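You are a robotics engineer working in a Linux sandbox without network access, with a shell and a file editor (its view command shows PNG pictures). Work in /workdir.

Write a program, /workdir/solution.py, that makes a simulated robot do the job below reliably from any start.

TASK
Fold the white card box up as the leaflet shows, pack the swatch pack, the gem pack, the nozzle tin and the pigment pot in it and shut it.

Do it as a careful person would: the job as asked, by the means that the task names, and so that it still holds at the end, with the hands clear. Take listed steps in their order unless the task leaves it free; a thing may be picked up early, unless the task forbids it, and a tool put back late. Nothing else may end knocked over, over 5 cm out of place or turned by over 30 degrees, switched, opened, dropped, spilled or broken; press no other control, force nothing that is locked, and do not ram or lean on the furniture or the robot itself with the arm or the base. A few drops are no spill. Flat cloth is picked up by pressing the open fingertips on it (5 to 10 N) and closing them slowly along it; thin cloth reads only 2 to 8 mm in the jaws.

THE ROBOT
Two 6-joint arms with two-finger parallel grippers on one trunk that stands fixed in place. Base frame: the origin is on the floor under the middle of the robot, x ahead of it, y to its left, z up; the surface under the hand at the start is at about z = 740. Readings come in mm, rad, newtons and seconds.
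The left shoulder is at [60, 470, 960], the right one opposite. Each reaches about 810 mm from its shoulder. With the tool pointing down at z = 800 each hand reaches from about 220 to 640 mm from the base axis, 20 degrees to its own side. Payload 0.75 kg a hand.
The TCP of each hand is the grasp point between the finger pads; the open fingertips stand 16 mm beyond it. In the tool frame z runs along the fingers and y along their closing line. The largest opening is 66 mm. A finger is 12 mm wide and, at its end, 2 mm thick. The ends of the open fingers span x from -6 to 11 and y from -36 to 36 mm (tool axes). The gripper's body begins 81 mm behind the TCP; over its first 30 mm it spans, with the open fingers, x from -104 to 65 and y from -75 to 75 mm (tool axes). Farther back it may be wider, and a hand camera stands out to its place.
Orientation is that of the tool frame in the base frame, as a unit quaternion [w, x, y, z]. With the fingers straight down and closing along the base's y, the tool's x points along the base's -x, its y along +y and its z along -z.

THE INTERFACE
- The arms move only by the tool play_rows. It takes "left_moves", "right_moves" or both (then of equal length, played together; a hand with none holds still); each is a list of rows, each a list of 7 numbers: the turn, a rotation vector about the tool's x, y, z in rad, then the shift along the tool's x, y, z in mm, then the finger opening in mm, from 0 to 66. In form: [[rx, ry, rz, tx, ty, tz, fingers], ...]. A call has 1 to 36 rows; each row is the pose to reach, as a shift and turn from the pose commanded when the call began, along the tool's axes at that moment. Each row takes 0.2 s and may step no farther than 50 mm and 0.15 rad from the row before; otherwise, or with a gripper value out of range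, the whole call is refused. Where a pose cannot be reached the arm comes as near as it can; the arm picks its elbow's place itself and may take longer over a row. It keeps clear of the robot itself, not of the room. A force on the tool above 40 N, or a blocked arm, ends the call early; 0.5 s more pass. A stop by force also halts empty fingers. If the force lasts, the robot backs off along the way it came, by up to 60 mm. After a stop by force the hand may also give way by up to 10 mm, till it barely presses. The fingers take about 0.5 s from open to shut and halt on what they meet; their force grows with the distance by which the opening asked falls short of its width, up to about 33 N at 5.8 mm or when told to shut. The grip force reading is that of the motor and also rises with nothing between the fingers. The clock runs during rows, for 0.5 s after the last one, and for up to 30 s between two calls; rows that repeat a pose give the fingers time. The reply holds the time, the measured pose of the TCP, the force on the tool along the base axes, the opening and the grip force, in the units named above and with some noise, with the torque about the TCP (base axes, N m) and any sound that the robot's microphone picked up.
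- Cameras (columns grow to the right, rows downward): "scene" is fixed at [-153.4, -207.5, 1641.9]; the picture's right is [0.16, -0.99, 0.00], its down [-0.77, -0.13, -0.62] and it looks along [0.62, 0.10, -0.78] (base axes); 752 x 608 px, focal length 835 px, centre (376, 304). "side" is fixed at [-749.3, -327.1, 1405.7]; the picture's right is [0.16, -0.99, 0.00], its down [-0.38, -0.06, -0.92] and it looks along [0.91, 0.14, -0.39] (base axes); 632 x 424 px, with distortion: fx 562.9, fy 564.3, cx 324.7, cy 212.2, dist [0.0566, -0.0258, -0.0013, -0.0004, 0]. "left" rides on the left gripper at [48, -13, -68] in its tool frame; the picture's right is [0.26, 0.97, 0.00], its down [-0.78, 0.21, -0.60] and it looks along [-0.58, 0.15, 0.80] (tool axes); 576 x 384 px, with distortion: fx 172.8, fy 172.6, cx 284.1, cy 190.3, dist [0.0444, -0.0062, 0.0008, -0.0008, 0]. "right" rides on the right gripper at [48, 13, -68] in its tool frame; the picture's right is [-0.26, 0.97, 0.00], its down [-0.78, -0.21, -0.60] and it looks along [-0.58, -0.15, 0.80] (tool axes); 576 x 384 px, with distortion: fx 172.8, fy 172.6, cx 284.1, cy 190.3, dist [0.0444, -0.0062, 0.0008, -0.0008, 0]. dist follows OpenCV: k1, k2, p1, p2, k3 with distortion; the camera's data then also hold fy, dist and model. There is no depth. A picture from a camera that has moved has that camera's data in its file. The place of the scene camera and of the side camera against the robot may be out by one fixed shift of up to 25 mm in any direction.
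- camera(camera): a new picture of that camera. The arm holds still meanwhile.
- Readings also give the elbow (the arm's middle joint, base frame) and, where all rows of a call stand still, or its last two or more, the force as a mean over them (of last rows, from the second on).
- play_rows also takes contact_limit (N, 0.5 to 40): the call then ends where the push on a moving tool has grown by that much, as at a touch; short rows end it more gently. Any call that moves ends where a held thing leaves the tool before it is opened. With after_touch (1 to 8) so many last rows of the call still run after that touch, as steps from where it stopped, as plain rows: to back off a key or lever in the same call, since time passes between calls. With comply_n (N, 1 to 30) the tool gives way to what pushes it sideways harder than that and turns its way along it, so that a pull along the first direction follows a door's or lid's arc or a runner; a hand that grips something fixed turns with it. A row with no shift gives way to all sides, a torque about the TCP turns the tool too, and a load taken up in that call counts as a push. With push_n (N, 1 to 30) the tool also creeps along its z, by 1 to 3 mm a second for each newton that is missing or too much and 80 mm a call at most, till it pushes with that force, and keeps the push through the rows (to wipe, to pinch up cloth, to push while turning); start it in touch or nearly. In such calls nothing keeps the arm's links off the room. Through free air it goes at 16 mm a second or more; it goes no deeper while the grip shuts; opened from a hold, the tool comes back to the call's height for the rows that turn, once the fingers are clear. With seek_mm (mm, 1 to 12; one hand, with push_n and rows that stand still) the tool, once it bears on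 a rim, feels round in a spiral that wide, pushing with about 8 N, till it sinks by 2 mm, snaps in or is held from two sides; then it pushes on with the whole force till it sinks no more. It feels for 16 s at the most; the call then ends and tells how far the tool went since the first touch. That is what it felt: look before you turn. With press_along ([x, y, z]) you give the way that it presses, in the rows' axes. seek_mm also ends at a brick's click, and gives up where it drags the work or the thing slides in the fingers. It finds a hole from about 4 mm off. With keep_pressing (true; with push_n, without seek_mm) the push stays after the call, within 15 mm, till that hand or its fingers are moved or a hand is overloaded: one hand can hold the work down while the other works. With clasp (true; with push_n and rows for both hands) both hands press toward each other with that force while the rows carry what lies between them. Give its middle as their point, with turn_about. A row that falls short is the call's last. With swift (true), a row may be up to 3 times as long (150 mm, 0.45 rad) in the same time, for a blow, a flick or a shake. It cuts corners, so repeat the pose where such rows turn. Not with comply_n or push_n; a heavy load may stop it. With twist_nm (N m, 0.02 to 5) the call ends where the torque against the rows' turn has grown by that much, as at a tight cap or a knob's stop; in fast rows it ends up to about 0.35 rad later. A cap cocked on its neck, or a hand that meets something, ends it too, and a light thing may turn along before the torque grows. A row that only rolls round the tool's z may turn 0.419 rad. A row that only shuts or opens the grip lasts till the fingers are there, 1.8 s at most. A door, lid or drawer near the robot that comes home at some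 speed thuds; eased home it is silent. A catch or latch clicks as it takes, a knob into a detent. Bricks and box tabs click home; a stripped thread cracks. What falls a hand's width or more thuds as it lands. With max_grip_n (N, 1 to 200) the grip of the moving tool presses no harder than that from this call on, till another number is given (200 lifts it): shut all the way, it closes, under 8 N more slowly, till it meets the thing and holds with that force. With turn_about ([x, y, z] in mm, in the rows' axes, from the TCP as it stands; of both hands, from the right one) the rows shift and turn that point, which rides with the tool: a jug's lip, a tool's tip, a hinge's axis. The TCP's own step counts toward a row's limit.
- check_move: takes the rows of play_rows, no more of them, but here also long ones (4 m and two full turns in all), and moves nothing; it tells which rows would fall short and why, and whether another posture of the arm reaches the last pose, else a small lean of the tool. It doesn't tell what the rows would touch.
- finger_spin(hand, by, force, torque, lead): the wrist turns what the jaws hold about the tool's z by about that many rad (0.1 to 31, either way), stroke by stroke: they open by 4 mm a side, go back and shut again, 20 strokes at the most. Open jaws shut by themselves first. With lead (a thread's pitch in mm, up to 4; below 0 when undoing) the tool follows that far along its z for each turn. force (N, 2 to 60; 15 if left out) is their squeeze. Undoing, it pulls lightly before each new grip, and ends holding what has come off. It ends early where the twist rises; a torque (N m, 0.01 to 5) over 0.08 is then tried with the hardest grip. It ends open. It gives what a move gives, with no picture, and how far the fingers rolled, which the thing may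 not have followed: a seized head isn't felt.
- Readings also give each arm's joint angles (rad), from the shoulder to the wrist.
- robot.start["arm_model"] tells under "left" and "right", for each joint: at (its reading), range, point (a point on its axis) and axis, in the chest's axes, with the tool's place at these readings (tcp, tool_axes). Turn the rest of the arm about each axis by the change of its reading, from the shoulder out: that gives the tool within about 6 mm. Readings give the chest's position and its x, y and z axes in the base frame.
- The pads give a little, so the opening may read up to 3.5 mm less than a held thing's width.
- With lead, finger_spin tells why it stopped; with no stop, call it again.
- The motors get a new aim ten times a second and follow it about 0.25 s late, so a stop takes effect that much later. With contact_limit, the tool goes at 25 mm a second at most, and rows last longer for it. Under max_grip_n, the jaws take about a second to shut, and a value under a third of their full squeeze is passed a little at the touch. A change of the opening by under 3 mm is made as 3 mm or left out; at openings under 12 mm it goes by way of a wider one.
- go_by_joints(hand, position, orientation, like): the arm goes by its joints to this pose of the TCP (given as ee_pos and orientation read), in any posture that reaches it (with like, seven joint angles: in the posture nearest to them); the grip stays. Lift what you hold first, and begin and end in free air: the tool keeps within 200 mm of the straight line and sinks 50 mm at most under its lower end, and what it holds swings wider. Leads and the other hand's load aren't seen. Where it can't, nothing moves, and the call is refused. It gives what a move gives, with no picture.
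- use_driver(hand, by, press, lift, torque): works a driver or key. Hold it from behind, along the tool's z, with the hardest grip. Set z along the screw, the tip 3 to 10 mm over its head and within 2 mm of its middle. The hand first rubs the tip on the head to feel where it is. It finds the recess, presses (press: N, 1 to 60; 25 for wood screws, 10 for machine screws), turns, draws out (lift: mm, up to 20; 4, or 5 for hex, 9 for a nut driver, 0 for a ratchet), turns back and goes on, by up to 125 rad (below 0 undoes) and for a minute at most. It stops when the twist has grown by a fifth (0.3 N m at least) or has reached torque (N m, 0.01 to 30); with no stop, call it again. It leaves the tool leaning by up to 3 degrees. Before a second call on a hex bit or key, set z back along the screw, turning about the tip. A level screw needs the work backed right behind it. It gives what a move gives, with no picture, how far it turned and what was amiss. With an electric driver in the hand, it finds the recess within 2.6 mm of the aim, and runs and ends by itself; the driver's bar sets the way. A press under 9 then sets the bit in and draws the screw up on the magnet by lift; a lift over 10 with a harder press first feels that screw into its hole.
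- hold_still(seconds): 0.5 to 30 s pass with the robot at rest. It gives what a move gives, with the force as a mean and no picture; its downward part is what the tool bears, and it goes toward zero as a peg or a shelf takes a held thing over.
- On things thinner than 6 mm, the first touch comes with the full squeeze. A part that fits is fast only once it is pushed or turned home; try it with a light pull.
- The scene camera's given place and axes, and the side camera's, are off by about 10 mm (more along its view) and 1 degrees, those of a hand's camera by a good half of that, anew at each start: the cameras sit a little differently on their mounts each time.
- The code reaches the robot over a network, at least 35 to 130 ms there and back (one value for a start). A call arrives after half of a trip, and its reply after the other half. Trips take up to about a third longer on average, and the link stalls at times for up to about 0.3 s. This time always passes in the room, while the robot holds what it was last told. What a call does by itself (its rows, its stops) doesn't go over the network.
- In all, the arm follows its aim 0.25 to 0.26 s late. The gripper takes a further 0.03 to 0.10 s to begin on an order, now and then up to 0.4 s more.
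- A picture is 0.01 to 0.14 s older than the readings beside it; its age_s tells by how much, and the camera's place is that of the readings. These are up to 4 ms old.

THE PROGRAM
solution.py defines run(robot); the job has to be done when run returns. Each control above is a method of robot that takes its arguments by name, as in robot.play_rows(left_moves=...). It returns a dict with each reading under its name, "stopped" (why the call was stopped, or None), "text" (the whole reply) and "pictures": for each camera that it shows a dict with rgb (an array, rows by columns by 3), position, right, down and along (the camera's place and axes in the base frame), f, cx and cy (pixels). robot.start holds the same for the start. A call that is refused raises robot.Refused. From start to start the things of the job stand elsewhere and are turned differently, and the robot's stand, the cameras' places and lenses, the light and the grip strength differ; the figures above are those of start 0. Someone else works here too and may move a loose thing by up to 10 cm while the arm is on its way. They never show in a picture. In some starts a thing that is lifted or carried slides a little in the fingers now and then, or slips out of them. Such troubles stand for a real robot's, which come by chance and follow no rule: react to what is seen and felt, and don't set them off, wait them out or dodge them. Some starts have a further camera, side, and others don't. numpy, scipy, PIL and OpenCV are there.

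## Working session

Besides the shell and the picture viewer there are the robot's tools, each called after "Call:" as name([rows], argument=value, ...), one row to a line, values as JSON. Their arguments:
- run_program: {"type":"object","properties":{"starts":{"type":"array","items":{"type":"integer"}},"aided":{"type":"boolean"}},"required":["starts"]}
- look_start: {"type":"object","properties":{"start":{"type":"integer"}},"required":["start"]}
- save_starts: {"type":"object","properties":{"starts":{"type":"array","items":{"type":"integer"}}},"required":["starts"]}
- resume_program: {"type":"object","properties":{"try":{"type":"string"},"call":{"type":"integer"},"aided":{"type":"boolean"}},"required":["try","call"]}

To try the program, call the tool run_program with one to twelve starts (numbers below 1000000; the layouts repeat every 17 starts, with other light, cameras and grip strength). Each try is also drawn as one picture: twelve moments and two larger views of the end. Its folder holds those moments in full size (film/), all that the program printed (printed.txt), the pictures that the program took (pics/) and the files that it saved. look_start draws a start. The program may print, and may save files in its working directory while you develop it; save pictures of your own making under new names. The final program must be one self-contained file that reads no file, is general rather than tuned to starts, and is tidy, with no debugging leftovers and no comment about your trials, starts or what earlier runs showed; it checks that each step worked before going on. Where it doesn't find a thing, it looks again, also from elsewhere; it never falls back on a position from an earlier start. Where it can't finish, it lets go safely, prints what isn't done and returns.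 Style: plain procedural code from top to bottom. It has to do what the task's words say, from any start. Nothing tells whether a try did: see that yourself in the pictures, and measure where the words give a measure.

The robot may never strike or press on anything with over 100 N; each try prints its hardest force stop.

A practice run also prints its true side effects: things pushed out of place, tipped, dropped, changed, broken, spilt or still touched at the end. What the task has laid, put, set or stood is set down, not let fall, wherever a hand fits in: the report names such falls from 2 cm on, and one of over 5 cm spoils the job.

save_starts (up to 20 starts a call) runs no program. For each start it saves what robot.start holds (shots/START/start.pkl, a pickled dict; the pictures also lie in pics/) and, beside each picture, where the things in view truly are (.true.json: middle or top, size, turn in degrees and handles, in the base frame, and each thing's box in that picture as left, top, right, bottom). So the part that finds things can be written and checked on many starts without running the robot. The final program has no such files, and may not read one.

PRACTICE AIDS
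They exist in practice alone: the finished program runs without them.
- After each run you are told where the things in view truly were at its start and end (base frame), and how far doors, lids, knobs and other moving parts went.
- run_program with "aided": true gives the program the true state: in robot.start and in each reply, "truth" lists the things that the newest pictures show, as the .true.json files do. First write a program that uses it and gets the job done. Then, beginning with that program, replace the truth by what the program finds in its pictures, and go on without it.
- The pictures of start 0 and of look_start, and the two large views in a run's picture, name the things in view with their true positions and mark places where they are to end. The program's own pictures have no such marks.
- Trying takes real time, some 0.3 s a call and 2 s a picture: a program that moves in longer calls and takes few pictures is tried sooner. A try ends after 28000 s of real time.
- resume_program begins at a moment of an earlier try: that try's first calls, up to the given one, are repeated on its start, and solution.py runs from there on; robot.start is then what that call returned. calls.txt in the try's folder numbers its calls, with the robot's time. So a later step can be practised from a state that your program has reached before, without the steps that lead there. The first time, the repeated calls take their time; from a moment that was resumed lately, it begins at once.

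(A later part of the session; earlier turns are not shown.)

```bash
cd /workdir && cat src/fold.py
```

```text
# ---------------------------------------------------------------- folding

TILTS = (-40, -30, -20, -10, 0, 10, 20, 30, 40)
FRONT = ('front wall', 'wall top', 'inner wall')
SIDES = ('right side', 'left side')
WINGS = ('right lid wing', 'left lid wing')
EARS = ('right front ear', 'left front ear', 'right back ear', 'left back ear')
SHUT = {'back wall': 88.0, 'lid': 92.0, 'lid flap': 87.0}
PIN = 22
ROLL = {21: (-13, 95, 55, 66), 45: (-28, 86, 50, 59), 68: (-35, 72, 37, 53), 88: (-33, 59, 26, 46), 100: (-28, 49, 15, 38),
        115: (-27, 40, 8, 36), 130: (-25, 30, 4, 32), 150: (-18, 20, 0, 23), 170: (-11, 14, 0, 14)}


def pinned(F, way, pin, roll, width):
    """The tool pose with the inner fingertip on the card, `pin` mm inside of a crease, and the hand rolled inward."""
    tilt, flip, w = way
    return F @ on_tip(stance(tilt, -roll, flip), [-pin, w, CARD / 2 - 1], -flip * width / 2)


def plan_pin(name, rows, tilts):
    """A posture for rows of (pin, roll, opening) at a crease."""
    F, rim, options = crease_frame(name), PANELS[name].rim, []
    span = rim[rim[:, 0] > PANELS[name].length - 4, 1].max()
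    for way in product(tilts, (1, -1), span * np.linspace(-0.8, 0.8, 7)):
        poses = [shift(UP) @ pinned(F, way, *row) for row in rows]
        widths = [row[2] for row in rows[:1] + rows]
        options += [option(h, [shift(70 * UP) @ poses[0]] + poses, widths, abs(way[0]) / 40 + abs(way[2]) / span / 4, way=way) for h in SIDE]
    return best(options, np.concatenate([raised_dots(without=family([name])), room_dots()]), 'fold the ' + name)


def pin_down(name, rows, tilts):
    """Press the inner fingertip down by a crease; gives the hand and its pose for any (pin, roll, opening)."""
    o = fitted(lambda: plan_pin(name, rows, tilts))
    F = crease_frame(name)
    park(OTHER[o.hand])
    press(o, PIN)
    return o.hand, lambda *row: pinned(F, o.way, *row)


def nip_up(name, passes, top=46):
    """Raise a panel with one hand: one fingertip pins the crease, the other finger nips the edge, and the hand rolls."""
    length = PANELS[name].length
    wide = min(length + 12, 66)
    h, at = pin_down(name, [(6, -3, wide), (3, top / 2, length), (3, top, length - 12)], (-12, -6, 0, 6, 12))
    for again in range(passes):
        move(h, at(3, 0 if again else -3, length * np.cos(np.radians(S.ang[name]))), 4, 0, max_grip_n=11)
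        lean(h, -PIN * UP)
        width = S.reading[h + '_grip_width']
        move(h, [at(3, top * k / 3, max(width - 2, 10)) for k in (1, 2, 3)], 5)
        wait(2)
        S.ang[name] = 0.55 * (S.ang[name] + top)
        S.arm[h].push = -12 * UP
        move(h, [at(3, top * 2 / 3, (width + wide) / 2), at(3, top / 3, wide), at(3, 0, wide)], 7, [(width + wide) / 2, wide, wide])
    lift_off(h)


def lay_over(name, top):
    """Pin the card well inside of a raised panel and close the jaws, which lays the panel over toward the angle `top`."""
    length = PANELS[name].length
    pin = min(60 - length * np.cos(np.radians(S.ang[name])), length + 5)
    roll = np.interp(top, [90, 130], [6, 26 + 9 * (pin < 40)])
    r = np.radians(roll)
    a = min(np.radians(top), np.pi / 2 + r + np.arcsin(min(pin * np.cos(r) / length, 1)))
    end = (1.5 + pin * np.sin(a) - 1.5 * np.cos(a)) / np.sin(a - r)
    rows = [(pin, 0, 66), (pin, roll / 2, max(59, end)), (pin, roll, max(47, end)), (pin, roll, (max(47, end) + end) / 2), (pin, roll, end)]
    h, at = pin_down(name, rows, TILTS)
    move(h, [at(*row) for row in rows[1:]], 3, [row[2] - 1.5 for row in rows[1:]], max_grip_n=200 if top > 100 else 7)
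    wait(3)
    lean(h, -8 * UP)
    move(h, [at(*row) for row in rows[-2::-1]], 5, [row[2] for row in rows[-2::-1]])
    S.ang[name] = max(0.58 * np.degrees(a), S.ang[name])
    lift_off(h)


def stand_up(name, least, top):
    """Work a panel till it stays at the angle `least` or more, laying it over a little farther each time."""
    tops = iter(range(top, 360, 5))

    def work():
        if S.ang[name] < 53:
            nip_up(name, 3 if S.ang[name] < 20 else 2 if S.ang[name] < 38 else 1)
        else:
            lay_over(name, next(tops))
    persist(lambda: S.ang[name] >= least, work, {name: (0, 125)}, 'the %s does not stay up' % name, 8)


def plan_held(names, options, shapes, what):
    """How one hand may take panels through a row of shapes while the other holds the base down."""
    swept = [raised_dots(a) for a in shapes]
    workers = ranked(options, [np.concatenate([raised_dots(a, without=names), room_dots()]) for a in shapes], swept)
    spots = BASE_SPOTS * bool(workers)
    around = np.unique(np.concatenate(swept + [room_dots()]).round(), axis=0)
    return best_pair(workers, ranked(holds(spots, (60, 26), frames(S.B, S.ang)[names[0]][:3, 3]), around), what)


def hold_for(worker, holder):
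    """Put the holding hand down on the base and bring the working hand to its start."""
    park(worker.hand)
    press(holder, 21)
    travel(worker.hand, worker.T[0], worker.width[0])
    arrive(worker, 3)
    return worker.hand, worker


def plan_ear(name):
    F = crease_frame(name)
    out, inward = F[:3, 0], unit(F[:3, 2] * [1, 1, 0])
    G = pose(np.array([-inward, np.cross(UP, -inward), UP]).T, apply(F, [0, -27 * np.sign(F[2, 1]), 0]) + 7 * UP)
    sense = np.sign(out @ G[:3, 1])
    steps = np.r_[S.ang[name], S.ang[name], np.linspace(S.ang[name], 164, 9)]
    a = np.radians(steps)
    clear = np.r_[40, 22, 3 + 5 * np.abs(np.sin(a[2:]))]
    ahead, inside = 42 * np.cos(a) + clear * np.sin(a), 42 * np.sin(a) - clear * np.cos(a)
    path = list(zip(-inside, sense * ahead, np.r_[70, np.zeros(len(steps) - 1)], np.interp(steps, [90, 160], [0, -12])))
    options = [option(h, [G @ pose(stance(-sense * tilt, slant + more, flip), p) @ shift(-TIP - [0, flip * 23, 0]) for *p, more in path],
                      46, abs(tilt - 25) / 40 + abs(slant - 5) / 30)
               for h, tilt, slant, flip in product(SIDE, (15, 20, 25, 30, 35), (0, 5, 10), (1, -1))]
    return plan_held([name, PANELS[name].parent], options, [{name: a} for a in steps], 'fold the ' + name)


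def fold_ear(name):
    """Swing an ear in with the pad of one finger, low down so that the side wall stays upright."""
    h, o = hold_for(*fitted(lambda: plan_ear(name)))
    move(h, o.T[1:], 5)
    wait(3)
    move(h, o.T[9:4:-1], 8)
    S.ang[name] = 85
    S.ang[PANELS[name].parent] = min(S.ang[PANELS[name].parent], 80)
    lift_off(h)
    lift_off(OTHER[h])


def sweeps(F, rows, places, tilts=TILTS):
    """Ways to take a fingertip along rows of (x, z, slant, opening, finger: 1 outer, -1 inner) in the frame of a crease."""
    return [option(h, [F @ on_tip(stance(tilt, slant, flip), [x, w, z], finger * flip * wide / 2) for x, z, slant, wide, finger in rows],
                   [r[3] for r in rows], abs(tilt) / 60 + abs(w) / 150) for h, tilt, flip, w in product(SIDE, tilts, (1, -1), places)]


def on_inner_wall(angles, r, gap):
    """The spot `r` mm along the inner wall and `gap` mm off its outer face, as (x, z) in the frame of the front wall's crease."""
    return apply(inv(crease_frame('front wall')) @ frames(S.B, {**S.ang, **dict(zip(FRONT, angles))})['inner wall'], [r, 0, -CARD / 2 - gap])[[0, 2]]


def plan_front():
    now = tuple(S.ang[n] for n in FRONT)
    shapes = [np.maximum(a, now) for a in [now] * 3 + [(7, 2, 16), (15, 5, 19), (26, 8, 22), (38, 9, 24), (55, 10, 27), (72, 11, 31), (90, 12, 35)]]
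    edges = [on_inner_wall(a, 50.6, -CARD / 2) for a in shapes]
    rows = [(edges[0][0] + 10, z, 12, 66) for z in (70, 1.5)] + [(x - 4, max(z - 13, 1.5), 12, 66) for x, z in edges[2:7]]
    rows += [(*on_inner_wall(a, 36, 0), slant, wide) for a, slant, wide in zip(shapes[7:], (16, 21, 26), (52, 40, 32))]
    options = sweeps(crease_frame('front wall'), [r + (1,) for r in rows], (-10, 0, 10))
    return plan_held(FRONT, options, [dict(zip(FRONT, a)) for a in shapes], 'raise the front wall')


def raise_front():
    """Crease the inner wall, get a finger under its edge and push the front upright with it."""
    if S.ang['front wall'] + S.ang['inner wall'] < 10:
        S.ang.update(zip(FRONT, (0.0, 0.0, 0.0)))
        nip_up('inner wall', 1, 32)
        look()
        S.ang['inner wall'] = 12.0
    h, o = hold_for(*fitted(plan_front))
    move(h, o.T[1:], 4, o.width[1:])
    wait(3)
    move(h, [o.T[8], o.T[7], shift(35 * S.B[:3, 0]) @ o.T[7]], 10, 66)
    S.ang.update(zip(FRONT, (45, 1, 22)))
    lift_off(h, 50)
    lift_off(OTHER[h])


def roll_rows():
    """The inner fingertip's way for the inner wall's bends in ROLL; the outer one gets under the wall's top early and keeps the front upright."""
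    now, top, inner = [S.ang[n] for n in FRONT]
    spots = [on_inner_wall((a, top, inner), 33, gap) for a, gap in ((now, 24), (now, 3), ((2 * now + 88) / 3, 0), ((now + 2 * 88) / 3, 0))]
    lead = [(x, z, slant, wide) for (x, z), slant, wide in zip([spots[0] + [0, 55]] + spots, (40, 40, 42, 50, 55), (56, 56, 58, 64, 66))]
    return lead + [row for a, row in ROLL.items() if a > min(top + inner - 10, 80)]


def plan_lock():
    """One hand's roll and pinch of the front, the other's hold on the base meanwhile, and its press on the wall's top."""
    F = crease_frame('front wall')
    around = np.concatenate([raised_dots(without=FRONT + EARS[:2]), room_dots()])
    rolls = ranked(sweeps(F, [r + (-1,) for r in roll_rows()], (-35, -20, 20, 35), (-30, -20, -10, 10, 20, 30)), around)
    presses = []
    for w, way, tilt, roll in product((-62, -48, 48, 62), range(0, 360, 20), (10, 20, 30, 40), (0, 90, 180, 270)):
        R = rz(np.radians(way)) @ stance(tilt, 0, 1) @ rz(np.radians(roll))
        if abs(R[0, 0]) > 0.75 and (roll % 180 or R[0, 0] * R[2, 0] > 0):
            T = S.B @ on_tip(R, [70.5, w, 58.5])
            presses += [option(h, [shift(40 * UP) @ T, T], 0, tilt / 60) for h in SIDE]
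    ends = [option(o.hand, o.T[-1:], 10, score=o.score, whole=o) for o in rolls]
    end, push = best_pair(ends, ranked(presses, room_dots()), 'lock the front wall', 3)
    holders = ranked(holds(BASE_SPOTS, (60, 26), F[:3, 3]), np.concatenate([raised_dots(dict(zip(FRONT, (85, 15, 80)))), room_dots()]))
    return end.whole, best_pair([end.whole], holders, 'roll the front wall')[1], push


def lock_front():
    """Roll the inner wall down over the ears, pinch it to the front wall and press on the wall's top till the tabs click."""
    roll, holder, push = fitted(plan_lock)
    h, g = roll.hand, push.hand
    park(h)
    press(holder, 21)
    travel(h, roll.T[0], roll.width[0])
    move(h, roll.T[1], 15)
    settle(h)
    S.clicks = 0
    for part, force in ((slice(2, -6), 0), (slice(-6, -4), 6), (slice(-4, None), 10)):
        S.arm[h].push = -force * UP
        move(h, roll.T[part], 4, roll.width[part])
    if apply(inv(S.B) @ where(h), TIP)[2] > 54:
        raise Trouble('the inner wall does not go down past the ears')
    set_grip(h, 0)
    wait(3)
    lean(h, -17 * UP)
    wait(2)
    lean(h, -7 * UP)
    S.ang.update(zip(FRONT, (90, 58, 121)))
    lift_off(g)
    travel(g, push.T[0], 0)
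    arrive(push)
    move(g, shift(-UP) @ push.T[1], 2.5)
    for force, pinch in ((24, 10), (29, 6)):
        if S.clicks < 2:
            lean(g, -force * UP)
            set_grip(h, 0, pinch)
            wait(2)
    lift_off(g)
    lean(h, 0 * UP)
    set_grip(h, 30)
    lift_off(h)
    if S.clicks < 2:
        S.ang.update(zip(FRONT, (55, 33, 68)))
        raise Trouble('the tabs did not click')
    S.ang.update({**dict(zip(FRONT, (89.5, 86, 93))), **dict.fromkeys(SIDES + EARS[:2], 89.0)})
    S.fast = set(FRONT + SIDES + EARS[:2])


def lid_shape(total):
    back = min(0.62 * total, 90)
    return {'back wall': back, 'lid': total - back}


def plan_raise():
    totals, options = [0, 0, 12, 25, 40, 55, 67, 78], []
    shapes = [lid_shape(t) for t in totals]
    for h, (wing, s), along, flip in product(SIDE, zip(WINGS, (1, -1)), (-15, 0), (1, -1)):
        spots = [apply(frames(S.B, {**S.ang, **a})[wing], [24, s * along, 0]) for a in shapes]
        turns = [S.B[:3, :3] @ ry(np.radians(max(0.3 * t, t - 48))) @ rz(s * np.pi / 2) @ stance(0, -3, flip) for t in totals]
        poses = [pose(R, p - R @ TIP) for R, p in zip(turns, spots)]
        options.append(option(h, [shift(60 * UP) @ poses[0]] + poses[1:], [30, 30] + [3] * 6))
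    return plan_held(('base',) + WINGS, options, shapes, 'raise the lid')


def raise_lid():
    """Take the lid by a wing and lift it, so that it stays well off the table."""
    h, o = hold_for(*fitted(lambda: (plan_shut(22), plan_raise()))[1])
    move(h, o.T[1], 3)
    set_grip(h, 0)
    move(h, o.T[2:], 8)
    wait(3)
    move(h, o.T[[6, 5, 4]], 10)
    set_grip(h, 30)
    move(h, o.T[4] @ shift(-60 * UP), 12)
    S.ang.update({'back wall': 22, 'lid': 0.1})
    lift_off(OTHER[h])


def astride(slope, bend, on_lid, on_flap):
    """Place, tilt and opening that put one fingertip on the lid and the other on its flap (box frame), so far from their corner."""
    F = frames(np.eye(4), {**S.ang, 'back wall': 90, 'lid': 90 - slope, 'lid flap': bend})
    a, b = apply(F['lid'], [PANELS['lid'].length - on_lid, 0, -1.5]), apply(F['lid flap'], [on_flap, 0, -1.5])
    tilt, width = max(np.arctan2(a[2] - b[2], b[0] - a[0]), 0.22), np.linalg.norm(b - a)
    return b - width / 2 * ry(tilt)[:, 0], np.degrees(tilt), width


def plan_shut(now):
    """One hand's push on the lid from the angle `now`, the other's hold on the front wall meanwhile, and its tuck of the flap."""
    path = [(now, 170, 34), (now, 170, 34), (now, 125, 34), (55, 120, 6), (75, 110, 0), (95, 75, 0), (115, 55, 0), (130, 55, 0), (143, 55, 0)]
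    shapes = [lid_shape(t) if t > now else {'back wall': now - S.ang['lid']} for t, _, _ in path]
    spots = [apply(frames(S.B, {**S.ang, **a})['lid'], [r, 0, -1.5 - gap]) for a, (_, r, gap) in zip(shapes, path)]
    spots = [spots[0] + 100 * UP] + spots[1:] + list(apply(S.B, [(-70, 0, 95), (-98, 0, 68), (-92, 0, 43), (-81.6, 0, 43)]))
    shapes += shapes[-1:] * 4
    options, holders, tucks = [], [], []
    for h, tilt, flip in product(SIDE, (45, 55), (1, -1)):
        turns = [S.B[:3, :3] @ ry(-np.radians(tilt if k < 5 else 55)) @ rz(np.pi / 2) @ stance(0, 0, flip) for k in range(len(spots))]
        options.append(option(h, [pose(R, p - R @ TIP) for R, p in zip(turns, spots)], [0] * 10 + [25, 50, 50]))
    pushers = ranked(options, [np.concatenate([raised_dots(a, without=('lid', 'lid flap', 'back wall')), room_dots()]) for a in shapes],
                     [raised_dots(a) for a in shapes])
    for h, way, flip in product(SIDE, (-20, 0, 20), (1, -1)):
        T = S.B @ on_tip(rz(np.radians(way)) @ stance(0, 40, flip), [74, 0, 56.5])
        holders.append(option(h, [shift(50 * UP) @ T, T], 0, abs(way) / 40))
    push, hold = best_pair(pushers, ranked(holders, room_dots()), 'shut the lid')
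    rest = S.ang['lid flap']
    rows = [astride(*r) for r in ((44, rest, 18, 36), (32, rest, 18, 36), (31, 90, 18, 36), (28, 108, 18, 35), (19, 108, 18, 34), (13.5, 106, 18, 27))]
    for slope, tilt, width in ((13, 30, 36), (12, 16, 48), (6, 10, 48), (0, 10, 48)):
        rear = apply(frames(np.eye(4), {**S.ang, 'back wall': 90, 'lid': 90 - slope})['lid'], [125, 0, -1.5])
        rows.append((rear + width / 2 * ry(np.radians(tilt))[:, 0], tilt, width))
    for flip, tilt in product((1, -1), (-15, 0, 15)):
        poses = [S.B @ pose(stance(tilt, t, flip), p - stance(tilt, t, flip) @ TIP) for p, t, _ in rows]
        tucks.append(option(hold.hand, [poses[0] @ shift(-40 * UP)] + poses, [r[2] for r in rows[:1] + rows], abs(tilt) / 20))
    return push, hold, best_pair(ranked(tucks, room_dots()), [option(push.hand, push.T[8:9], 0, score=0)], 'tuck the flap')[0]


def shut_lid():
    """One hand pushes the lid over and then backs the box; the other holds the front wall, then tucks the flap in and presses the lid home."""
    push, hold, tuck = fitted(lambda: plan_shut(S.ang['back wall'] + S.ang['lid']))
    h, g, ahead = push.hand, hold.hand, S.B[:3, 0]
    park(h)
    press(hold, 23)
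    travel(h, push.T[0], 0)
    move(h, push.T[1:6], 10)
    move(h, push.T[6:9], 6)
    S.ang.update({'back wall': 55, 'lid': 30})
    S.arm[g].push = np.zeros(3)
    move(g, [shift(8 * UP) @ hold.T[1], shift(45 * ahead + 25 * UP) @ hold.T[1], shift(45 * ahead) @ tuck.T[0], tuck.T[0]], 14, [0, 0, 50, tuck.width[0]])
    settle(g)
    move(g, tuck.T[1:3], 4, tuck.width[1:3])
    move(h, push.T[9:12], 10, push.width[9:12])
    move(h, push.T[12], 3)
    for k, force in enumerate((3, 5, 5, 5, 2, 0, 0, 0), 3):
        S.arm[h].push, S.arm[g].push = force * ahead, -force * ahead
        play({h: [S.arm[h].aim]})
        move(g, tuck.T[k], 3, tuck.width[k])
    wait(4)
    S.ang.update(SHUT)
    move(h, push.T[[11, 10]], 10)
    lift_off(g, 90)
    lift_off(h)


def press_lid():
    """Press the tucked lid down by its front edge, feeling its height, till it lies flush with the walls."""
    spots = [(48, v, PANELS['back wall'].length + CARD) for v in (0, -20, 20)]
    o = fitted(lambda: best(holds(spots, [0]), room_dots(), 'press the lid down'))
    h, flush = o.hand, o.T[1][2, 3]
    park(OTHER[h])
    travel(h, o.T[0], 0)
    arrive(o, 35)
    for _ in range(10):
        over = where(h)[2, 3] - flush
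        if over > 0 and aimed(h)[2, 3] > flush - 22:
            move(h, shift(-min(over + 1.5, 14) * UP) @ aimed(h), 2.5)
    wait(3)
    if where(h)[2, 3] > flush + 3:
        raise Trouble('the lid does not go all the way down')
    S.ang.update(SHUT)
    lift_off(h, 90)
```

```bash
cd /workdir && cat src/task.py
```

```text
# ---------------------------------------------------------------- coming down on things

def arrive(o, hover=8.0):
    """Come down from the first pose of an option to just over its second, and correct the sag there."""
    move(o.hand, shift(hover * UP) @ o.T[1], 12)
    settle(o.hand)


def press(o, force):
    """Set the fingertips down on the box."""
    travel(o.hand, o.T[0], o.width[0])
    check_box(o.hand)
    arrive(o)
    move(o.hand, shift(-UP) @ o.T[1], 2.5)
    lean(o.hand, -force * UP)


def lift_off(h, rise=70.0):
    S.arm[h].push = np.zeros(3)
    move(h, shift(6 * UP) @ aimed(h), 3)
    move(h, shift((rise - 6) * UP) @ aimed(h), 16)


def let_go():
    """Stop pushing, ease the jaws and lift whichever hand is low."""
    S.held = None
    for h, a in S.arm.items():
        a.push, a.bias, a.aim = np.zeros(3), np.zeros(6), a.q
        low = S.B[2, 3] + 110 - where(h)[2, 3]
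        if low > 0:
            try:
                set_grip(h, min(S.reading[h + '_grip_width'] + 10, 66))
                lift_off(h, low + 10)
            except (Trouble, S.robot.Refused) as trouble:
                print('While letting go:', trouble)


# ---------------------------------------------------------------- carrying the items

SLOTS = {'swatch pack': (-27, 32), 'gem pack': (-32, -32), 'nozzle tin': (29, -32), 'pigment pot': (35, 32)}
ITEM_GRIP = 9


def is_round(name):
    return np.ptp(ITEMS[name][:, 0]) < np.ptp(ITEMS[name][:, 1]) + 1


def plan_grasps(name):
    """Ways to take an item across its width."""
    width, options = np.ptp(ITEMS[name][:, 1]), []
    for h, yaw, tilt in product(SIDE, range(0, 360, 20 if is_round(name) else 180), (0, 10, -10, 20, -20, 30, -30, 40, -40)):
        R = rz(np.radians(yaw + 90)) @ stance(tilt, 0, 1)
        T = S.items[name] @ pose(R, 12.5 * UP - R @ [TIP[0], 0, 8])
        options += [option(h, [shift(85 * UP) @ T, T], min(width + gap, 66), abs(tilt) / 60 + 6 / gap, tilt=abs(tilt)) for gap in (26, 12)]
    return ranked(options, np.concatenate([raised_dots(), room_dots(name)]))


def plan_carry(name, goals):
    """How to take an item and set it down at one of the goals, each a pose and a cost."""
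    width, at, grasps, options = np.ptp(ITEMS[name][:, 1]), S.items[name], plan_grasps(name), []
    for g in [g for kind in product(SIDE, range(0, 41, 10)) for g in [g for g in grasps if (g.hand, g.tilt) == kind][:3]]:
        for goal, cost in goals:
            T, rise = goal @ inv(at) @ g.T[1], 72 if goal[2, 3] > S.B[2, 3] + 1 else 40
            options.append(option(g.hand, [shift(rise * UP) @ T, T], width + 11, g.score + cost, grasp=g, goal=goal))
    return best(options, np.concatenate([raised_dots(), room_dots(name)]), 'carry the ' + name, lambda o: approachable(o) and approachable(o.grasp))


def hover_over(name, plan):
    """Hold a hand over an item and look at it, till it is seen where it was expected; gives the plan for it as it lies."""
    for _ in range(4):
        o, before = plan(), S.items[name]
        park(OTHER[o.hand])
        travel(o.hand, o.grasp.T[0], 66)
        found = find_item(name, [take(o.hand)])
        if not found:
            seek_item(name)
            found = [S.items[name]]
        off = place_of(before)[2] - place_of(found[0])[2]
        S.items[name] = found[0] @ pose(rz(off if is_round(name) else np.pi * np.round(off / np.pi)), [0, 0, 0])
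        if np.linalg.norm((S.items[name] - before)[:3, 3]) < 15:
            o = plan()
            park(OTHER[o.hand])
            travel(o.hand, o.grasp.T[0], o.grasp.width[0])
            return o
    raise Trouble('the %s does not show from close by' % name)


def plan_draw(name):
    """How to draw an item over the table, with the fingertips on its top, to where it lies nearer and freer."""
    at, options = S.items[name], []
    others = cKDTree(np.concatenate([box_dots(), room_dots(name)])[:, :2])
    for step in np.pad(COMPASS, ((0, 0), (0, 1))) * 90:
        P = np.array([apply(shift(step * f) @ at, ITEMS[name]) for f in np.linspace(0, 1, 7)])
        room = np.minimum(others.query(P[..., :2])[0], on_table(P)).min(1)
        if room.min() > min(room[0], 10) - 2:
            for o in holds([apply(inv(S.B) @ at, ITEMS[name][:, 2].max() * UP)], [0]):
                cost = o.cost + np.linalg.norm(at[:3, 3] + step - shoulder(o.hand)) / 40 + 3 * np.exp(-room[-1] / 20)
                options.append(option(o.hand, [*o.T, shift(step) @ o.T[1]], 0, cost, grasp=o, goal=shift(step) @ at))
    return best(options, np.concatenate([raised_dots(), room_dots(name)]), 'reach the ' + name)


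def draw_item(name):
    o = hover_over(name, lambda: plan_draw(name))
    arrive(o)
    move(o.hand, shift(-UP) @ o.T[1], 2.5)
    lean(o.hand, -4 * UP)
    move(o.hand, shift(-UP) @ o.T[2], 6)
    S.items[name] = o.goal
    lift_off(o.hand)


def carry_item(name, goals):
    """Pick an item up and set it down at one of the goals; one that the jaws cannot get at is first drawn out."""
    if not plan_grasps(name):
        draw_item(name)
    o = hover_over(name, lambda: plan_carry(name, goals()))
    h, grasp, width = o.hand, o.grasp, np.ptp(ITEMS[name][:, 1])
    arrive(grasp, 24)
    move(h, grasp.T[1], 5)
    set_grip(h, 0, ITEM_GRIP)
    if not width - 8 < S.reading[h + '_grip_width'] < width + 4:
        raise Trouble('the %s is not in the jaws' % name)
    S.held, S.in_hand = name, inv(where(h)) @ S.items[name]
    S.in_hand[1, 3] = 0
    over, down = shift(o.goal[:3, 3] - apply(o.T[1], S.in_hand[:3, 3])) @ o.T
    try:
        lift_off(h, over[2, 3] - down[2, 3])
        travel(h, over)
        if o.goal[2, 3] > S.B[2, 3] + 1:
            check_box(h)
        arrive(option(h, [over, down], 0), 26)
        if S.reading[h + '_grip_width'] < width - 8:
            raise Trouble('the %s has slipped' % name)
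        move(h, shift(-2 * UP) @ down, 4)
    except Trouble:
        if S.reading[h + '_grip_width'] > width - 8:
            put_back(h, grasp)
        raise
    S.held, S.items[name] = None, o.goal
    set_grip(h, o.width[0])
    lift_off(h, over[2, 3] - down[2, 3])


def put_back(h, grasp):
    lift_off(h, max(grasp.T[0][2, 3] - aimed(h)[2, 3], 10))
    travel(h, grasp.T[0])
    move(h, grasp.T[1], 6)


def free_places(name, keep_off, nearer=0.0):
    """Poses on the bare table for an item, clear of the points given and of all other things."""
    spots = GRID[::3, ::3].reshape(-1, 3) * [1, 1, 0] + S.B[2, 3] * UP
    room = [cKDTree(P[:, :2]).query(spots[:, :2])[0] - spare for P, spare in ((keep_off, 25), (room_dots(name), 0), (S.leaflet, 30))]
    room = np.min(room + [on_table(spots) + 15, spots[:, 0] - PLATFORM_X - 30], 0) - ITEMS[name][:, 0].max() - 22
    goals, trip = [], np.linalg.norm(spots - S.items[name][:3, 3], axis=1) / 500 + np.maximum(np.abs(spots[:, 1]) - 500, 0) / 150
    for h in SIDE:
        far = np.linalg.norm((spots - shoulder(h))[:, :2], axis=1)
        cost = np.maximum(far - 520 + nearer, 0) / 70 + trip + np.exp(-room / 20)
        for k in [k for k in np.argsort(cost) if room[k] > 0 and 300 < far[k] < 720][:25]:
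            home = np.arctan2(*(spots[k] - shoulder(h))[1::-1])
            goals += [(box_pose([*spots[k, :2], home + a, spots[k, 2]]), cost[k]) for a in np.radians(np.arange(0, 360, 45 if is_round(name) else 90))]
    return goals


def clear_way(places, margin, later=()):
    """Set aside the items that lie where the box is to stand or to pass, if may be also clear of where it is to go later."""
    soon, ever = [np.concatenate([apply(box_pose(x) @ inv(S.B), box_dots()) for x in row]) for row in (places, [*places, *later])]
    tree = cKDTree(soon[:, :2])
    for name in [n for n in ITEMS if n not in S.packed]:
        def goals():
            return free_places(name, ever) + [(T, cost + 2) for T, cost in free_places(name, soon) * bool(later)]
        persist(lambda: tree.query(apply(S.items[name], ITEMS[name])[:, :2])[0].min() > margin,
                lambda: carry_item(name, goals), None, 'the %s lies in the way' % name)


def in_box(name):
    """Whether an item lies on the floor of the box, clear of where the wings and the flap come down."""
    P = apply(inv(S.B) @ S.items[name], ITEMS[name])
    return bool(-72 < P[:, 0].min() and P[:, 0].max() < 62 and np.abs(P[:, 1]).max() < 78)


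def pack(name):
    """Put an item into its place in the box, by way of a handier place where one grip will not do."""
    def slot():
        u, v = SLOTS[name]
        behind = [apply(inv(S.B) @ S.items[n], ITEMS[n])[:, 0].max() for n in S.packed if SLOTS[n][1] == v]
        u = min(max([u] + [end + ITEMS[name][:, 0].max() + 6 for end in behind]), u + 6)
        return [(S.B @ pose(rz(np.radians(a)), [u, v, CARD]), 0.0) for a in range(0, 360, 20 if is_round(name) else 180)]
    if not plan_grasps(name):
        return draw_item(name)
    try:
        plan_carry(name, slot())
    except Trouble:
        return carry_item(name, lambda: free_places(name, box_dots(), 100))
    carry_item(name, slot)
    pics = look()
    found = find_item(name, pics) or find_item(name, look(least=2))
    if found:
        S.items[name] = found[0]
    if in_box(name):
        S.packed.add(name)


# ---------------------------------------------------------------- sliding the box

HANDY = np.array([402.0, 5.0, np.radians(92)])
BASE_SPOTS = [(u, v, CARD) for u in (-35, -10, 15, 35) for v in (-44, -22, 0, 22, 44)]


def toward(goal):
    step = np.r_[goal[:3], S.B[2, 3]] - place_of(S.B)
    step[2] = (step[2] + np.pi) % (2 * np.pi) - np.pi
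    return step


def standing_room(places):
    """For poses of the box, how far it keeps from the leaflet and the walls, and how far its base lies within the table."""
    own, T = apply(inv(S.B), box_dots()[::2]), np.array([box_pose(x) for x in places])
    P = carry(T, own)
    walls = -(P @ S.walls[:, :3].T + S.walls[:, 3]).max((1, 2), initial=-99)
    return np.minimum(cKDTree(S.leaflet).query(P)[0].min(1), walls), on_table(carry(T, prism(SQUARE * [55, 80], 0))).min(1)


def standing_places():
    """Poses in which the box stands free between the arms, the handiest first."""
    places = np.array([[*HANDY + [x, y, np.radians(a)], S.B[2, 3]] for x, y, a in product(range(-70, 41, 10), range(-105, 61, 15), range(-36, 37, 6))])
    clear, borne = standing_room(places)
    cost = (((places[:, :3] - HANDY) / [20, 35, 0.25]) ** 2).sum(1) + 8 * np.exp(-clear / 25) + 3 * np.exp(-borne / 12)
    return [places[k] for k in np.argsort(cost) if clear[k] > 20 and borne[k] > 0]


def plan_slide(goal):
    """The hands' paths for the next leg toward a pose, and the poses on the way: one hand shifts the box, two also turn it."""
    now, step = place_of(S.B), toward(goal)
    inside = [(73, 0, 56.5)] if S.packed else [(35, 0, CARD), (0, 0, CARD), (20, 40, CARD), (20, -40, CARD)] + [(105, 0, CARD)] * bool(S.ang['front wall'] < 3)
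    on_lid = [(u, v, CARD) for u in (-215, -170) for v in (-30, 0, 30)] * bool(S.ang['back wall'] < 6)
    shares = [(1, 1), (0.5, 0.5)] * bool(abs(step[2]) > 0.04) + [(0.6, 0), (0.3, 0)] * bool(abs(step[2]) > 0.04 and np.hypot(*step[:2]) > 30)
    for along, round_ in shares + [(1, 0)] * bool(np.hypot(*step[:2]) > 6) + [(0, 0.5)] * bool(abs(step[2]) > 0.1):
        places = [now + step * [along, along, round_, 0] * f for f in np.linspace(0, 1, 6)]
        clear, borne = standing_room(places)
        if clear.min() < min(clear[0], 14) - 3 or borne.min() < min(borne[0], 0) - 25:
            continue
        moves = [box_pose(x) @ inv(S.B) for x in places]
        dots, found = [np.concatenate([apply(D, raised_dots()), S.leaflet]) for D in moves[:1] + moves], []
        for spots in [inside] + [on_lid] * bool(round_):
            options = [option(o.hand, [o.T[0]] + [D @ o.T[1] for D in moves], 0, o.cost - abs(apply(inv(S.B), o.T[1, :3, 3])[0]) / 200 * round_)
                       for o in holds(spots, [0])]
            found.append(ranked(options, dots))
        if all(found) and not round_:
            return found[0][:1], places
        pairs = [(a.score + b.score + 1.5 * strain(arm_gaps(h, a.T[1:], a.width[1:], b.T[1:], b.width[1:]).diagonal().min(keepdims=True) - 15), a, b)
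                 for h in SIDE for a in [o for o in found[0] if o.hand == h][:12] for b in [o for o in found[-1] if o.hand != h][:12]]
        score, *pair = min(pairs, key=lambda p: p[0], default=[99])
        if score < 50:
            return pair, places
    raise Trouble('no way fits to slide the box')


def slide_leg(goal):
    """Press the fingertips on the box and slide it toward a pose."""
    hands, places = plan_slide(goal)
    clear_way(places, 30, [places[-1] + (toward(goal) - toward(places[-1])) * f for f in np.linspace(0.2, 1, 5)])
    if len(hands) == 1:
        park(OTHER[hands[0].hand])
    else:
        park(hands[1].hand)
    for o in hands:
        press(o, 8)
    start = {o.hand: where(o.hand)[:3, 3] - aimed(o.hand)[:3, 3] for o in hands}
    rows = int(max(np.linalg.norm(o.T[2, :3, 3] - o.T[1, :3, 3]) for o in hands) / 6) + 1
    play({o.hand: [joints_for(o.hand, shift(-UP) @ A @ dpose(dlog(inv(A) @ T) * (k + 1) / rows))
                   for A, T in zip(o.T[1:], o.T[2:]) for k in range(rows)] for o in hands})
    play({h: [joints_for(h, shift((miss - where(h)[:3, 3] + aimed(h)[:3, 3]) * [1, 1, 0]) @ aimed(h))] for h, miss in start.items()}, ramp=3)
    moved = box_pose(places[-1]) @ inv(S.B)
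    S.items.update({name: moved @ S.items[name] for name in S.packed})
    S.B = moved @ S.B
    for o in hands:
        lift_off(o.hand)


def slide(goal, near=7.0):
    persist(lambda: np.hypot(*toward(goal)[:2]) < near and abs(toward(goal)[2]) < 0.05, lambda: slide_leg(goal), {}, 'the box does not slide into place', 8)


def feasible(plan, place):
    """Whether a step could be planned with the box at a pose, with some room to spare."""
    kept = S.B, S.items
    S.B, S.items, S.slack = box_pose(place), {}, 5.0
    try:
        return bool(plan())
    except Trouble:
        return False
    finally:
        (S.B, S.items), S.slack = kept, 0.0


def fitted(plan):
    """Plan a step, first sliding the box to where the arms can do it if need be."""
    clear_way([place_of(S.B)], 25)
    try:
        return plan()
    except Trouble:
        places = standing_places()
    for _ in range(30):
        if places and feasible(plan, places[0]):
            slide(places[0])
            clear_way([place_of(S.B)], 45)
            break
        places = [x for x in places if np.linalg.norm((x - places[0])[:3] / [14, 20, 0.13]) > 1]
    return plan()


def attempt(action):
    """Whether an action ran to its end; if not, the hands let go."""
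    try:
        action()
        S.trusted = False
        return True
    except (Trouble, S.robot.Refused) as trouble:
        print('Trying again:', trouble)
        let_go()
        return False


def persist(done, action, ranges, failure, tries=5, shapes=({},)):
    """Repeat an action, and unless it worked and `ranges` is None a look at the box, till it is done."""
    for _ in range(tries):
        if done():
            return
        if not attempt(action) or ranges is not None:
            look(ranges, shapes, least=min(len(shapes), 2))
    if not done():
        raise Stuck(failure)
```

```bash
cd /workdir && cat src/job.py src/look.py src/dev.py; cat mk.sh out.sh
```

```text
# ---------------------------------------------------------------- the job

def find_everything():
    for h in SIDE:
        anchor(h, PARK)
    for aside in (0.0, 0.12, -0.12):
        try:
            survey(aside)
            break
        except Trouble as trouble:
            print('Looking again:', trouble)
    else:
        raise Trouble('the cameras do not show the flat box')
    for name in ITEMS:
        if name not in S.items:
            seek_item(name)


def centre_blank():
    """Slide the blank between the arms and finish the calibration there."""
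    def calibrate_here():
        S.views = [v for v in S.views if v.place == 0]
        S.places = [S.places[0], place_of(S.B)]
        sight_in(4)
        S.pics = []
    places = standing_places()
    if not places:
        raise Trouble('there is no room to fold the box')
    slide(places[0], 12)
    persist(lambda: not S.pics, calibrate_here, None, 'the arms cannot be calibrated', 3)


def fold_sides():
    for name in SIDES:
        stand_up(name, 80, 155)


def fold_ears():
    for name in EARS:
        persist(lambda: S.ang[name] > 72, lambda: fold_ear(name), {name: (-30, 130), PANELS[name].parent: (50, 100)}, 'the %s does not stay in' % name)


def fold_front():
    shapes = [dict(zip(FRONT, a)) for a in ((0, 0, 12), (28, 3, 40), (48, 3, 22), (48, 4, 48), (52, 35, 62), (88, 55, 118))]
    persist(lambda: S.ang['front wall'] > 22, raise_front, {}, 'the front wall does not stay up', 5, shapes[:4])
    for _ in range(4):
        for name in SIDES:
            persist(lambda: S.ang[name] > 77, lambda: lay_over(name, 93), {name: (50, 100)}, 'the %s does not stay up' % name)
        if attempt(lock_front):
            return look()
        look(None, shapes[1:], least=2)
    raise Stuck('the front wall does not lock')


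def fold_lid():
    for name in WINGS:
        stand_up(name, 85, 162)
    stand_up('lid flap', 56, 105)
    persist(lambda: S.ang['back wall'] + S.ang['lid'] > 14, raise_lid, {'back wall': (0, 60)}, 'the lid does not stay up')


def pack_items():
    for name in ITEMS:
        persist(lambda: name in S.packed, lambda: pack(name), None, 'the %s is not in the box' % name, 6)


def shut_box():
    sprung = [{'back wall': a, 'lid': b, 'lid flap': S.ang['lid flap']} for a, b in ((25, 2), (45, 20), (55, 45), (72, 55), (86, 70))]
    for _ in range(6):
        tucked = S.ang['back wall'] + S.ang['lid'] > 164
        flush = attempt(press_lid if tucked else shut_lid) and tucked
        look(None, sprung + [SHUT], (25, 40), 2)
        if flush and S.ang['back wall'] + S.ang['lid'] > 170:
            return
    raise Stuck('the lid does not stay shut')


STEPS = [('find the box and the items', find_everything), ('bring the box within reach', centre_blank), ('fold up the sides', fold_sides),
         ('fold in the ears', fold_ears), ('fold and lock the front wall', fold_front), ('fold the wings, the flap and the lid', fold_lid),
         ('pack the four items', pack_items), ('shut the box', shut_box)]


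def run(robot):
    begin(robot)
    for k, (_, step) in enumerate(STEPS):
        try:
            step()
        except (Stuck, Trouble, robot.Refused) as trouble:
            let_go()
            print('Stopped: %s. Not done: %s.' % (trouble, '; '.join(what for what, _ in STEPS[k:])))
            return
    for h in SIDE:
        park(h)
    print('The box is folded, packed and shut.')

# ---------------------------------------------------------------- looking

OVERVIEW = np.array([[0.8, -0.2, 1.75, 0, 1.85, 0.8], [0.8, -0.05, 1.6, 0, 1.5, 0.8], [0.65, 0.15, 1.35, 0, 1.25, 0.55]])


def overview(aside=0.0):
    """Pictures of the whole table from high above it."""
    pics = []
    for h in SIDE:
        park(OTHER[h])
        for q in OVERVIEW:
            travel(h, q + aside * np.array([1, 0, 0, -1, 0, 4]), 66)
            pics.append(take(h))
    return pics


def sight_in(count):
    """Calibrate both arms on the flat blank, with views from postures as unlike as may be."""
    options, fits = viewpoints(box_dots()[::3], (15, 30, 45)), []
    for h in SIDE:
        own = [o for o in options if o.hand == h][:250]
        park(OTHER[h])
        for k in range(count if own else 0):
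            used = [v.q for v in S.views + fits if v.hand == h] + [PARK]
            o = max(own, key=lambda o: min(np.linalg.norm((o.q - q)[3:] * [1, 1.5, 0.7]) for q in used) - 0.8 * o.score)
            travel(h, o.q, (66, 30)[k % 2])
            S.pics.append(take(h))
            fits.append(see_flat(S.pics[-1], S.B))
        S.mounts[h] = fit_mount(h, [p for p in S.pics if p['cam'] == h])
    taken = len(S.views) + len(fits)
    if (keep_views(fits) < 2.5).sum() < 0.7 * taken:
        raise Trouble('the views of the flat box do not agree')


def survey(aside):
    """Find the blank, the table, the leaflet and the items, and calibrate the arms."""
    S.pics = overview(aside)
    S.lens, S.mounts = {}, {}
    for h in SIDE:
        own = [p for p in S.pics if p['cam'] == h]
        S.mounts[h] = fit_mount(h, own)
        S.arm[h].mount = MOUNT[h] @ dpose(S.mounts[h][0])
        fingers = np.max([p['open'] for p in own], 0) * (np.arange(len(own[0]['open'])) < own[0]['cy'] + 25)[:, None]
        S.lens[h] = {**own[0], 'open': cv2.erode(fingers, np.ones((15, 15)), borderValue=0)}
    find_blank(S.pics)
    map_room(S.pics)
    sight_in(3)
    map_room(S.pics)
    note_items(S.pics, ITEMS)


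def note_items(pics, names):
    """Take over the places of those of the items named that the pictures show beside the box."""
    box = cKDTree(box_dots()[:, :2])
    for name in names:
        S.items.update({name: T for T in [T for T in find_item(name, pics) if box.query(T[:2, 3])[0] > 14][:1]})


def seek_item(name):
    for aside in (0.0, 0.15, -0.15):
        found = find_item(name, overview(aside))
        if found:
            S.items[name] = found[0]
            return
    raise Trouble('the %s is not to be seen' % name)


def sure(fit, ranges):
    return fit.share > 0.6 and max(fit.sd[:2]) < 1.5 and all(sum(fit.agree[n] for n in family([name])) >= 12 for name in ranges)


def look(ranges=None, shapes=({},), tilts=(12, 25, 40), least=1):
    """See where the box stands and how its creases are bent: about as in one of the shapes, those in `ranges` anywhere between two angles."""
    def likeliest(poses):
        fits = [see_box(pics, B, {**S.ang, **shape}, ranges) for B in poses for shape in shapes]
        return max(fits, key=lambda fit: support(pics, fit.B, fit.angles, list(PANELS)))
    ranges, pics = ranges or {}, []
    options = viewpoints(np.concatenate([box_dots()[::5]] + [box_dots([n]) for n in ranges]), tilts, shapes)
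    for count in (1, 2, 3):
        if options:
            o = min(options, key=lambda o: o.score + 0.12 * np.abs(o.q - S.arm[o.hand].aim).sum())
            park(OTHER[o.hand])
            travel(o.hand, o.q, 66)
            pics.append(take(o.hand))
            options = [p for p in options if np.linalg.norm(p.eye - o.eye) > 110]
            if count >= least or not options:
                fit = likeliest([S.B])
                if sure(fit, ranges):
                    break
    if not pics or fit.share < 0.5:
        pics += overview()
        fit = likeliest([S.B] + search_box(pics, 6))
        if fit.share < 0.4:
            raise Trouble('the box is not to be seen')
    moved = fit.B @ inv(S.B)
    S.items.update({name: moved @ S.items[name] for name in S.packed})
    S.B, S.ang = fit.B, fit.angles
    note_items(pics, [name for name in ITEMS if name not in S.packed])
    return pics


def check_box(h):
    """Make sure from close by that the box still stands where it was seen."""
    if not S.trusted:
        pic = take(h)
        e = edges_seen(pic, camera_pose(pic), frames(S.B, S.ang), list(PANELS), 9)
        if e.found.sum() < 0.35 * len(e.found) - 10:
            S.trusted = True
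            raise Trouble('the box is not where it was')

import pickle, os, time, traceback, builtins
def print(*a):
    with open('out.txt','a') as f: builtins.print(*a,file=f)
np.set_printoptions(precision=1, suppress=True, linewidth=200)
LOG=[]
SHORT={'right side':'S+','left side':'S-','right front ear':'F+','left front ear':'F-','right back ear':'B+','left back ear':'B-','front wall':'fw','wall top':'top','inner wall':'in','back wall':'bw','lid':'lid','right lid wing':'W+','left lid wing':'W-','lid flap':'flap'}
def fmt(v,d=0): return ','.join('%.*f'%(d,x) for x in v)
def pl(x): return fmt(np.array(x[:3])*[1,1,57.3])
class Spy:
    def __init__(s,robot,n=0): s.r=robot; s.start=robot.start; s.Refused=robot.Refused; s.n=n; s.truth={}; s.fresh={}; s.see(robot.start)
    def see(s,r):
        for t in r.get('truth') or []: k=t['name'].replace('white card box ',''); s.truth[k]=s.fresh[k]=t
    def __getattr__(s,k):
        def f(**kw):
            s.n+=1
            try: r=getattr(s.r,k)(**kw)
            except s.Refused as e: print('   ## refused',s.n,k,str(e)[:150]); raise
            for a in r:
                if 'out of reach' in a or not any(w in a for w in ('left','right','chest','clock','stopped','text','pictures','truth','taken','head pan','stops so far')): print('   ##',s.n,a,str(r[a])[:90])
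            if r.get('stopped') and ('held thing' not in r['stopped'] or S.held): print('   ##',s.n,r['stopped'][:90])
            if k=='camera': s.see(r)
            LOG.append(dict(n=s.n,call=k,kw=kw if k=='camera' else None,r={a:b for a,b in r.items() if a not in('pictures','text')},arm={h:dict(vars(a)) for h,a in S.arm.items()},B=S.B,ang=dict(S.ang),items=dict(S.items),fast=set(S.fast),packed=set(S.packed),ranges=getattr(S,'ranges',None),by=[x.name for x in traceback.extract_stack()[-6:-1]]))
            return r
        return f
def mark(name):
    wait(0.5); pickle.dump((S.robot.n,{k:v for k,v in vars(S).items() if k!='robot'}),open('state_%s.pkl'%name,'wb')); pickle.dump(LOG,open('log.pkl','wb'))
    open('state_%s.key'%name,'w').write('%.1f %s'%(S.reading['clock'],S.reading['left_ee_pos']))
    print('== %s call %d t %.0f'%(name,S.robot.n,S.reading['clock']))
def restore(robot,path):
    n,d=pickle.load(open(path,'rb')); vars(S).update(d); S.robot=Spy(robot,n)
def box_err():
    b=S.robot.truth.get('white card box')
    if not b: return ''
    d=place_of(S.B)-[*b['centre'][:2],np.radians(b['yaw']-90),740]; d[2]=(d[2]+np.pi)%(2*np.pi)-np.pi
    return 'err '+fmt(d[:3]*[1,1,57.3])+(' TILT %d'%b['tilt'] if b['tilt']>1 else '')
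def peek(tag='',cams=('scene',)):
    S.robot.fresh={}
    for c in cams: S.robot.camera(camera=c)
    t=S.robot.fresh; b=t.get('white card box')
    print('  [%d] %s:'%(S.robot.n,tag),b and fmt([*b['centre'],(b['yaw']-90)%360,b['tilt']]),' '.join('%s=%d'%(s,t[k]['now']) for k,s in SHORT.items() if k in t and abs(t[k]['now'])>1))
def ang(cam,*names):
    S.robot.fresh={}; S.robot.camera(camera=cam); t=S.robot.fresh; b=t.get('white card box')
    return ' '.join('%s=%.1f'%(s,t[k]['now']) for k,s in SHORT.items() if k in t and s in names)+(' box %d %d %d %d'%(*b['centre'],(b['yaw']-90)%360) if b else '')
def tell(h,tag=''):
    Bi=inv(S.B); a=apply(Bi@where(h),TIP); print('   ',S.robot.n,tag,h[0],fmt(a),'miss',fmt(a-apply(Bi@aimed(h),TIP),1),'F',fmt(Bi[:3,:3]@S.reading[h+'_wrist_force']),'w%.0f f%.0f'%(S.reading[h+'_grip_width'],S.reading[h+'_finger_force']))
def item_errs():
    t=S.robot.truth
    return ' '.join('%s %s'%(k[:3],fmt(T[:2,3]-t[k]['centre'][:2])+(':%d'%((np.degrees(place_of(T)[2])-t[k]['yaw']+90)%180-90) if 'pack' in k else '')) for k,T in S.items.items() if k in t)
def hook(name,after=None,before=None):
    f=globals()[name]
    def g(*a,**k):
        if before: before(*a,**k)
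        r=f(*a,**k)
        if after: after(r,*a,**k)
        return r
    globals()[name]=g
SHOWN={}
def after_look(pics,ranges=None,*a,**k):
    t=S.robot.fresh; out=[]
    for n,s in SHORT.items():
        v=t[n]['now'] if n in t else np.nan
        if n in (ranges or {}) or abs(S.ang[n]-v)>4 or abs(v-SHOWN.get(n,0))>3: out.append('%s=%.0f/%.0f'%(s,S.ang[n],v)); SHOWN[n]=v
    print('    look[%d] n%d %s %s %s'%(S.robot.n,len(pics),pl(place_of(S.B)),box_err(),' '.join(out)))
def before_look(ranges=None,*a,**k): S.robot.fresh={}; S.ranges=ranges or {}
hook('look',after_look,before_look)
def said(n): return lambda *a,**k: print('  [%d] %s %s'%(S.robot.n,n,' '.join(SHORT.get(x,str(x)) for x in a if isinstance(x,(str,int)))))
for n in 'nip_up lay_over fold_ear raise_front lock_front raise_lid shut_lid press_lid carry_item draw_item slide_leg seek_item overview'.split(): hook(n,None,said(n))
hook('keep_views',lambda r,fits: print('    views',' '.join('%s%d/%d'%(f.hand[0],f.agree,f.count) for f in fits),'| res',fmt(r,1),box_err(),'z%.1f'%S.B[2,3]))
hook('survey',lambda *a: print('    items',item_errs(),'| leaflet',fmt(S.leaflet[10]),'walls',len(S.walls)))
hook('hover_over',lambda o,name,p: print('    hover',o.hand[0],item_errs().partition(name[:3])[2].split(' ')[1:2],'to',fmt(o.goal[:3,3])))
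def steps(last=99):
    for k,(what,step) in list(enumerate(STEPS))[S.first:last]:
        step(); mark(str(k+1))
    if last>=len(STEPS):
        for h in SIDE: park(h)
def harness(robot,body,src=None):
    import glob
    if robot.start['clock']>0:
        d='/workdir/runs/%s/log.pkl'%src[0]; L=pickle.load(open(d,'rb')); i=[e['n'] for e in L].index(src[1])
        states=[(pickle.load(open(f,'rb')),f) for f in glob.glob(d[:-7]+'state_[0-9].pkl')]
        (n,st),f=max([s for s in states if s[0][0]<=src[1]],key=lambda s:s[0][0])
        vars(S).update(st); S.first=int(f[-5]); S.robot=Spy(robot,src[1])
        if n<src[1]:
            e,nx=L[i],L[min(i+1,len(L)-1)]
            assert e['call'] in('camera','hold_still')
            S.arm={h:SimpleNamespace(**a) for h,a in e['arm'].items()}
            S.B,S.ang,S.items,S.fast=nx['B'],dict(nx['ang']),dict(nx['items']),set(nx['fast']); S.packed=set(nx.get('packed',S.packed))
            note(next(x['r'] for x in L[i::-1] if 'left_ee_pos' in x['r']))
        pickle.dump((src[1],{k:v for k,v in vars(S).items() if k!='robot'}),open('state_%d.pkl'%S.first,'wb'))
        print('from',src,'step',S.first+1)
    else: begin(Spy(robot)); S.first=0
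    try: body()
    except Exception as e:
        print('FAIL',repr(e)[:200],' < '.join('%s:%d'%(f.name,f.lineno) for f in traceback.extract_tb(e.__traceback__)[::-1] if f.name not in('g','f','<lambda>'))[:400]); mark('fail')
    pickle.dump(LOG,open('log.pkl','wb')); builtins.print(open('out.txt').read()[-60:])
#!/bin/bash
cd /workdir; cat src/{kin,ctl,box,vis,see,find,plan,look,task,fold,job}.py ${1:+src/dev.py} $1 > solution.py; python3 -m py_compile solution.py
#!/bin/bash
# compact view of dev logs: out.sh RUNPREFIX [steps, e.g. 58: only these steps and any with trouble are shown]
for d in /workdir/runs/$1*; do echo "##### $(basename $d)"; python3 - "$d/out.txt" "${2:-12345678}" <<'PY'
import sys,re
t=open(sys.argv[1]).read()
t=re.sub(r'\n    look\[\d+\] n1',' ->',t); t=re.sub(r'\n    look\[\d+\]',' ->',t); t=re.sub(r'\n    hover',' hover',t); t=re.sub(r'    views.*\| res','    res',t); t=re.sub(r' err (-?\d,){2}-?[01] ',' ',t)
t=re.sub(r'\n *## (\d+) stopped in.*?(?=\nTrying)',r' ##\1',t); t=re.sub(r' \(the readings.*?measured one|; the commanded pose is now the measured one','',t); t=t.replace('the force on the tool passed its limit at','FORCE').replace('stopped in row','row').replace('Trying again:','!!').replace('## ','#').replace('heard click, click','click')
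t=re.sub(r'=(-?\d+)/(-?\d+)',lambda m:'='+m[2] if abs(int(m[1])-int(m[2]))<3 else m[0],t); t=re.sub(r' top=86/\d+| in=93/\d+','',t)
t=re.sub(' +',' ',t).replace('\n [',' [').replace('\n!!',' !!').replace('\n #',' #')
k=0
for part in re.split(r'\n(?===)',t):
    m=re.match(r'== (\d)',part); k=int(m[1])+1 if m else k+1
    if str(k) in sys.argv[2] or '!!' in part or 'FAIL' in part or 'Looking' in part: print(re.sub(r'^== (\d) call (\d+) t \d+',r'S%d@\2'%k,part))
PY
done
```

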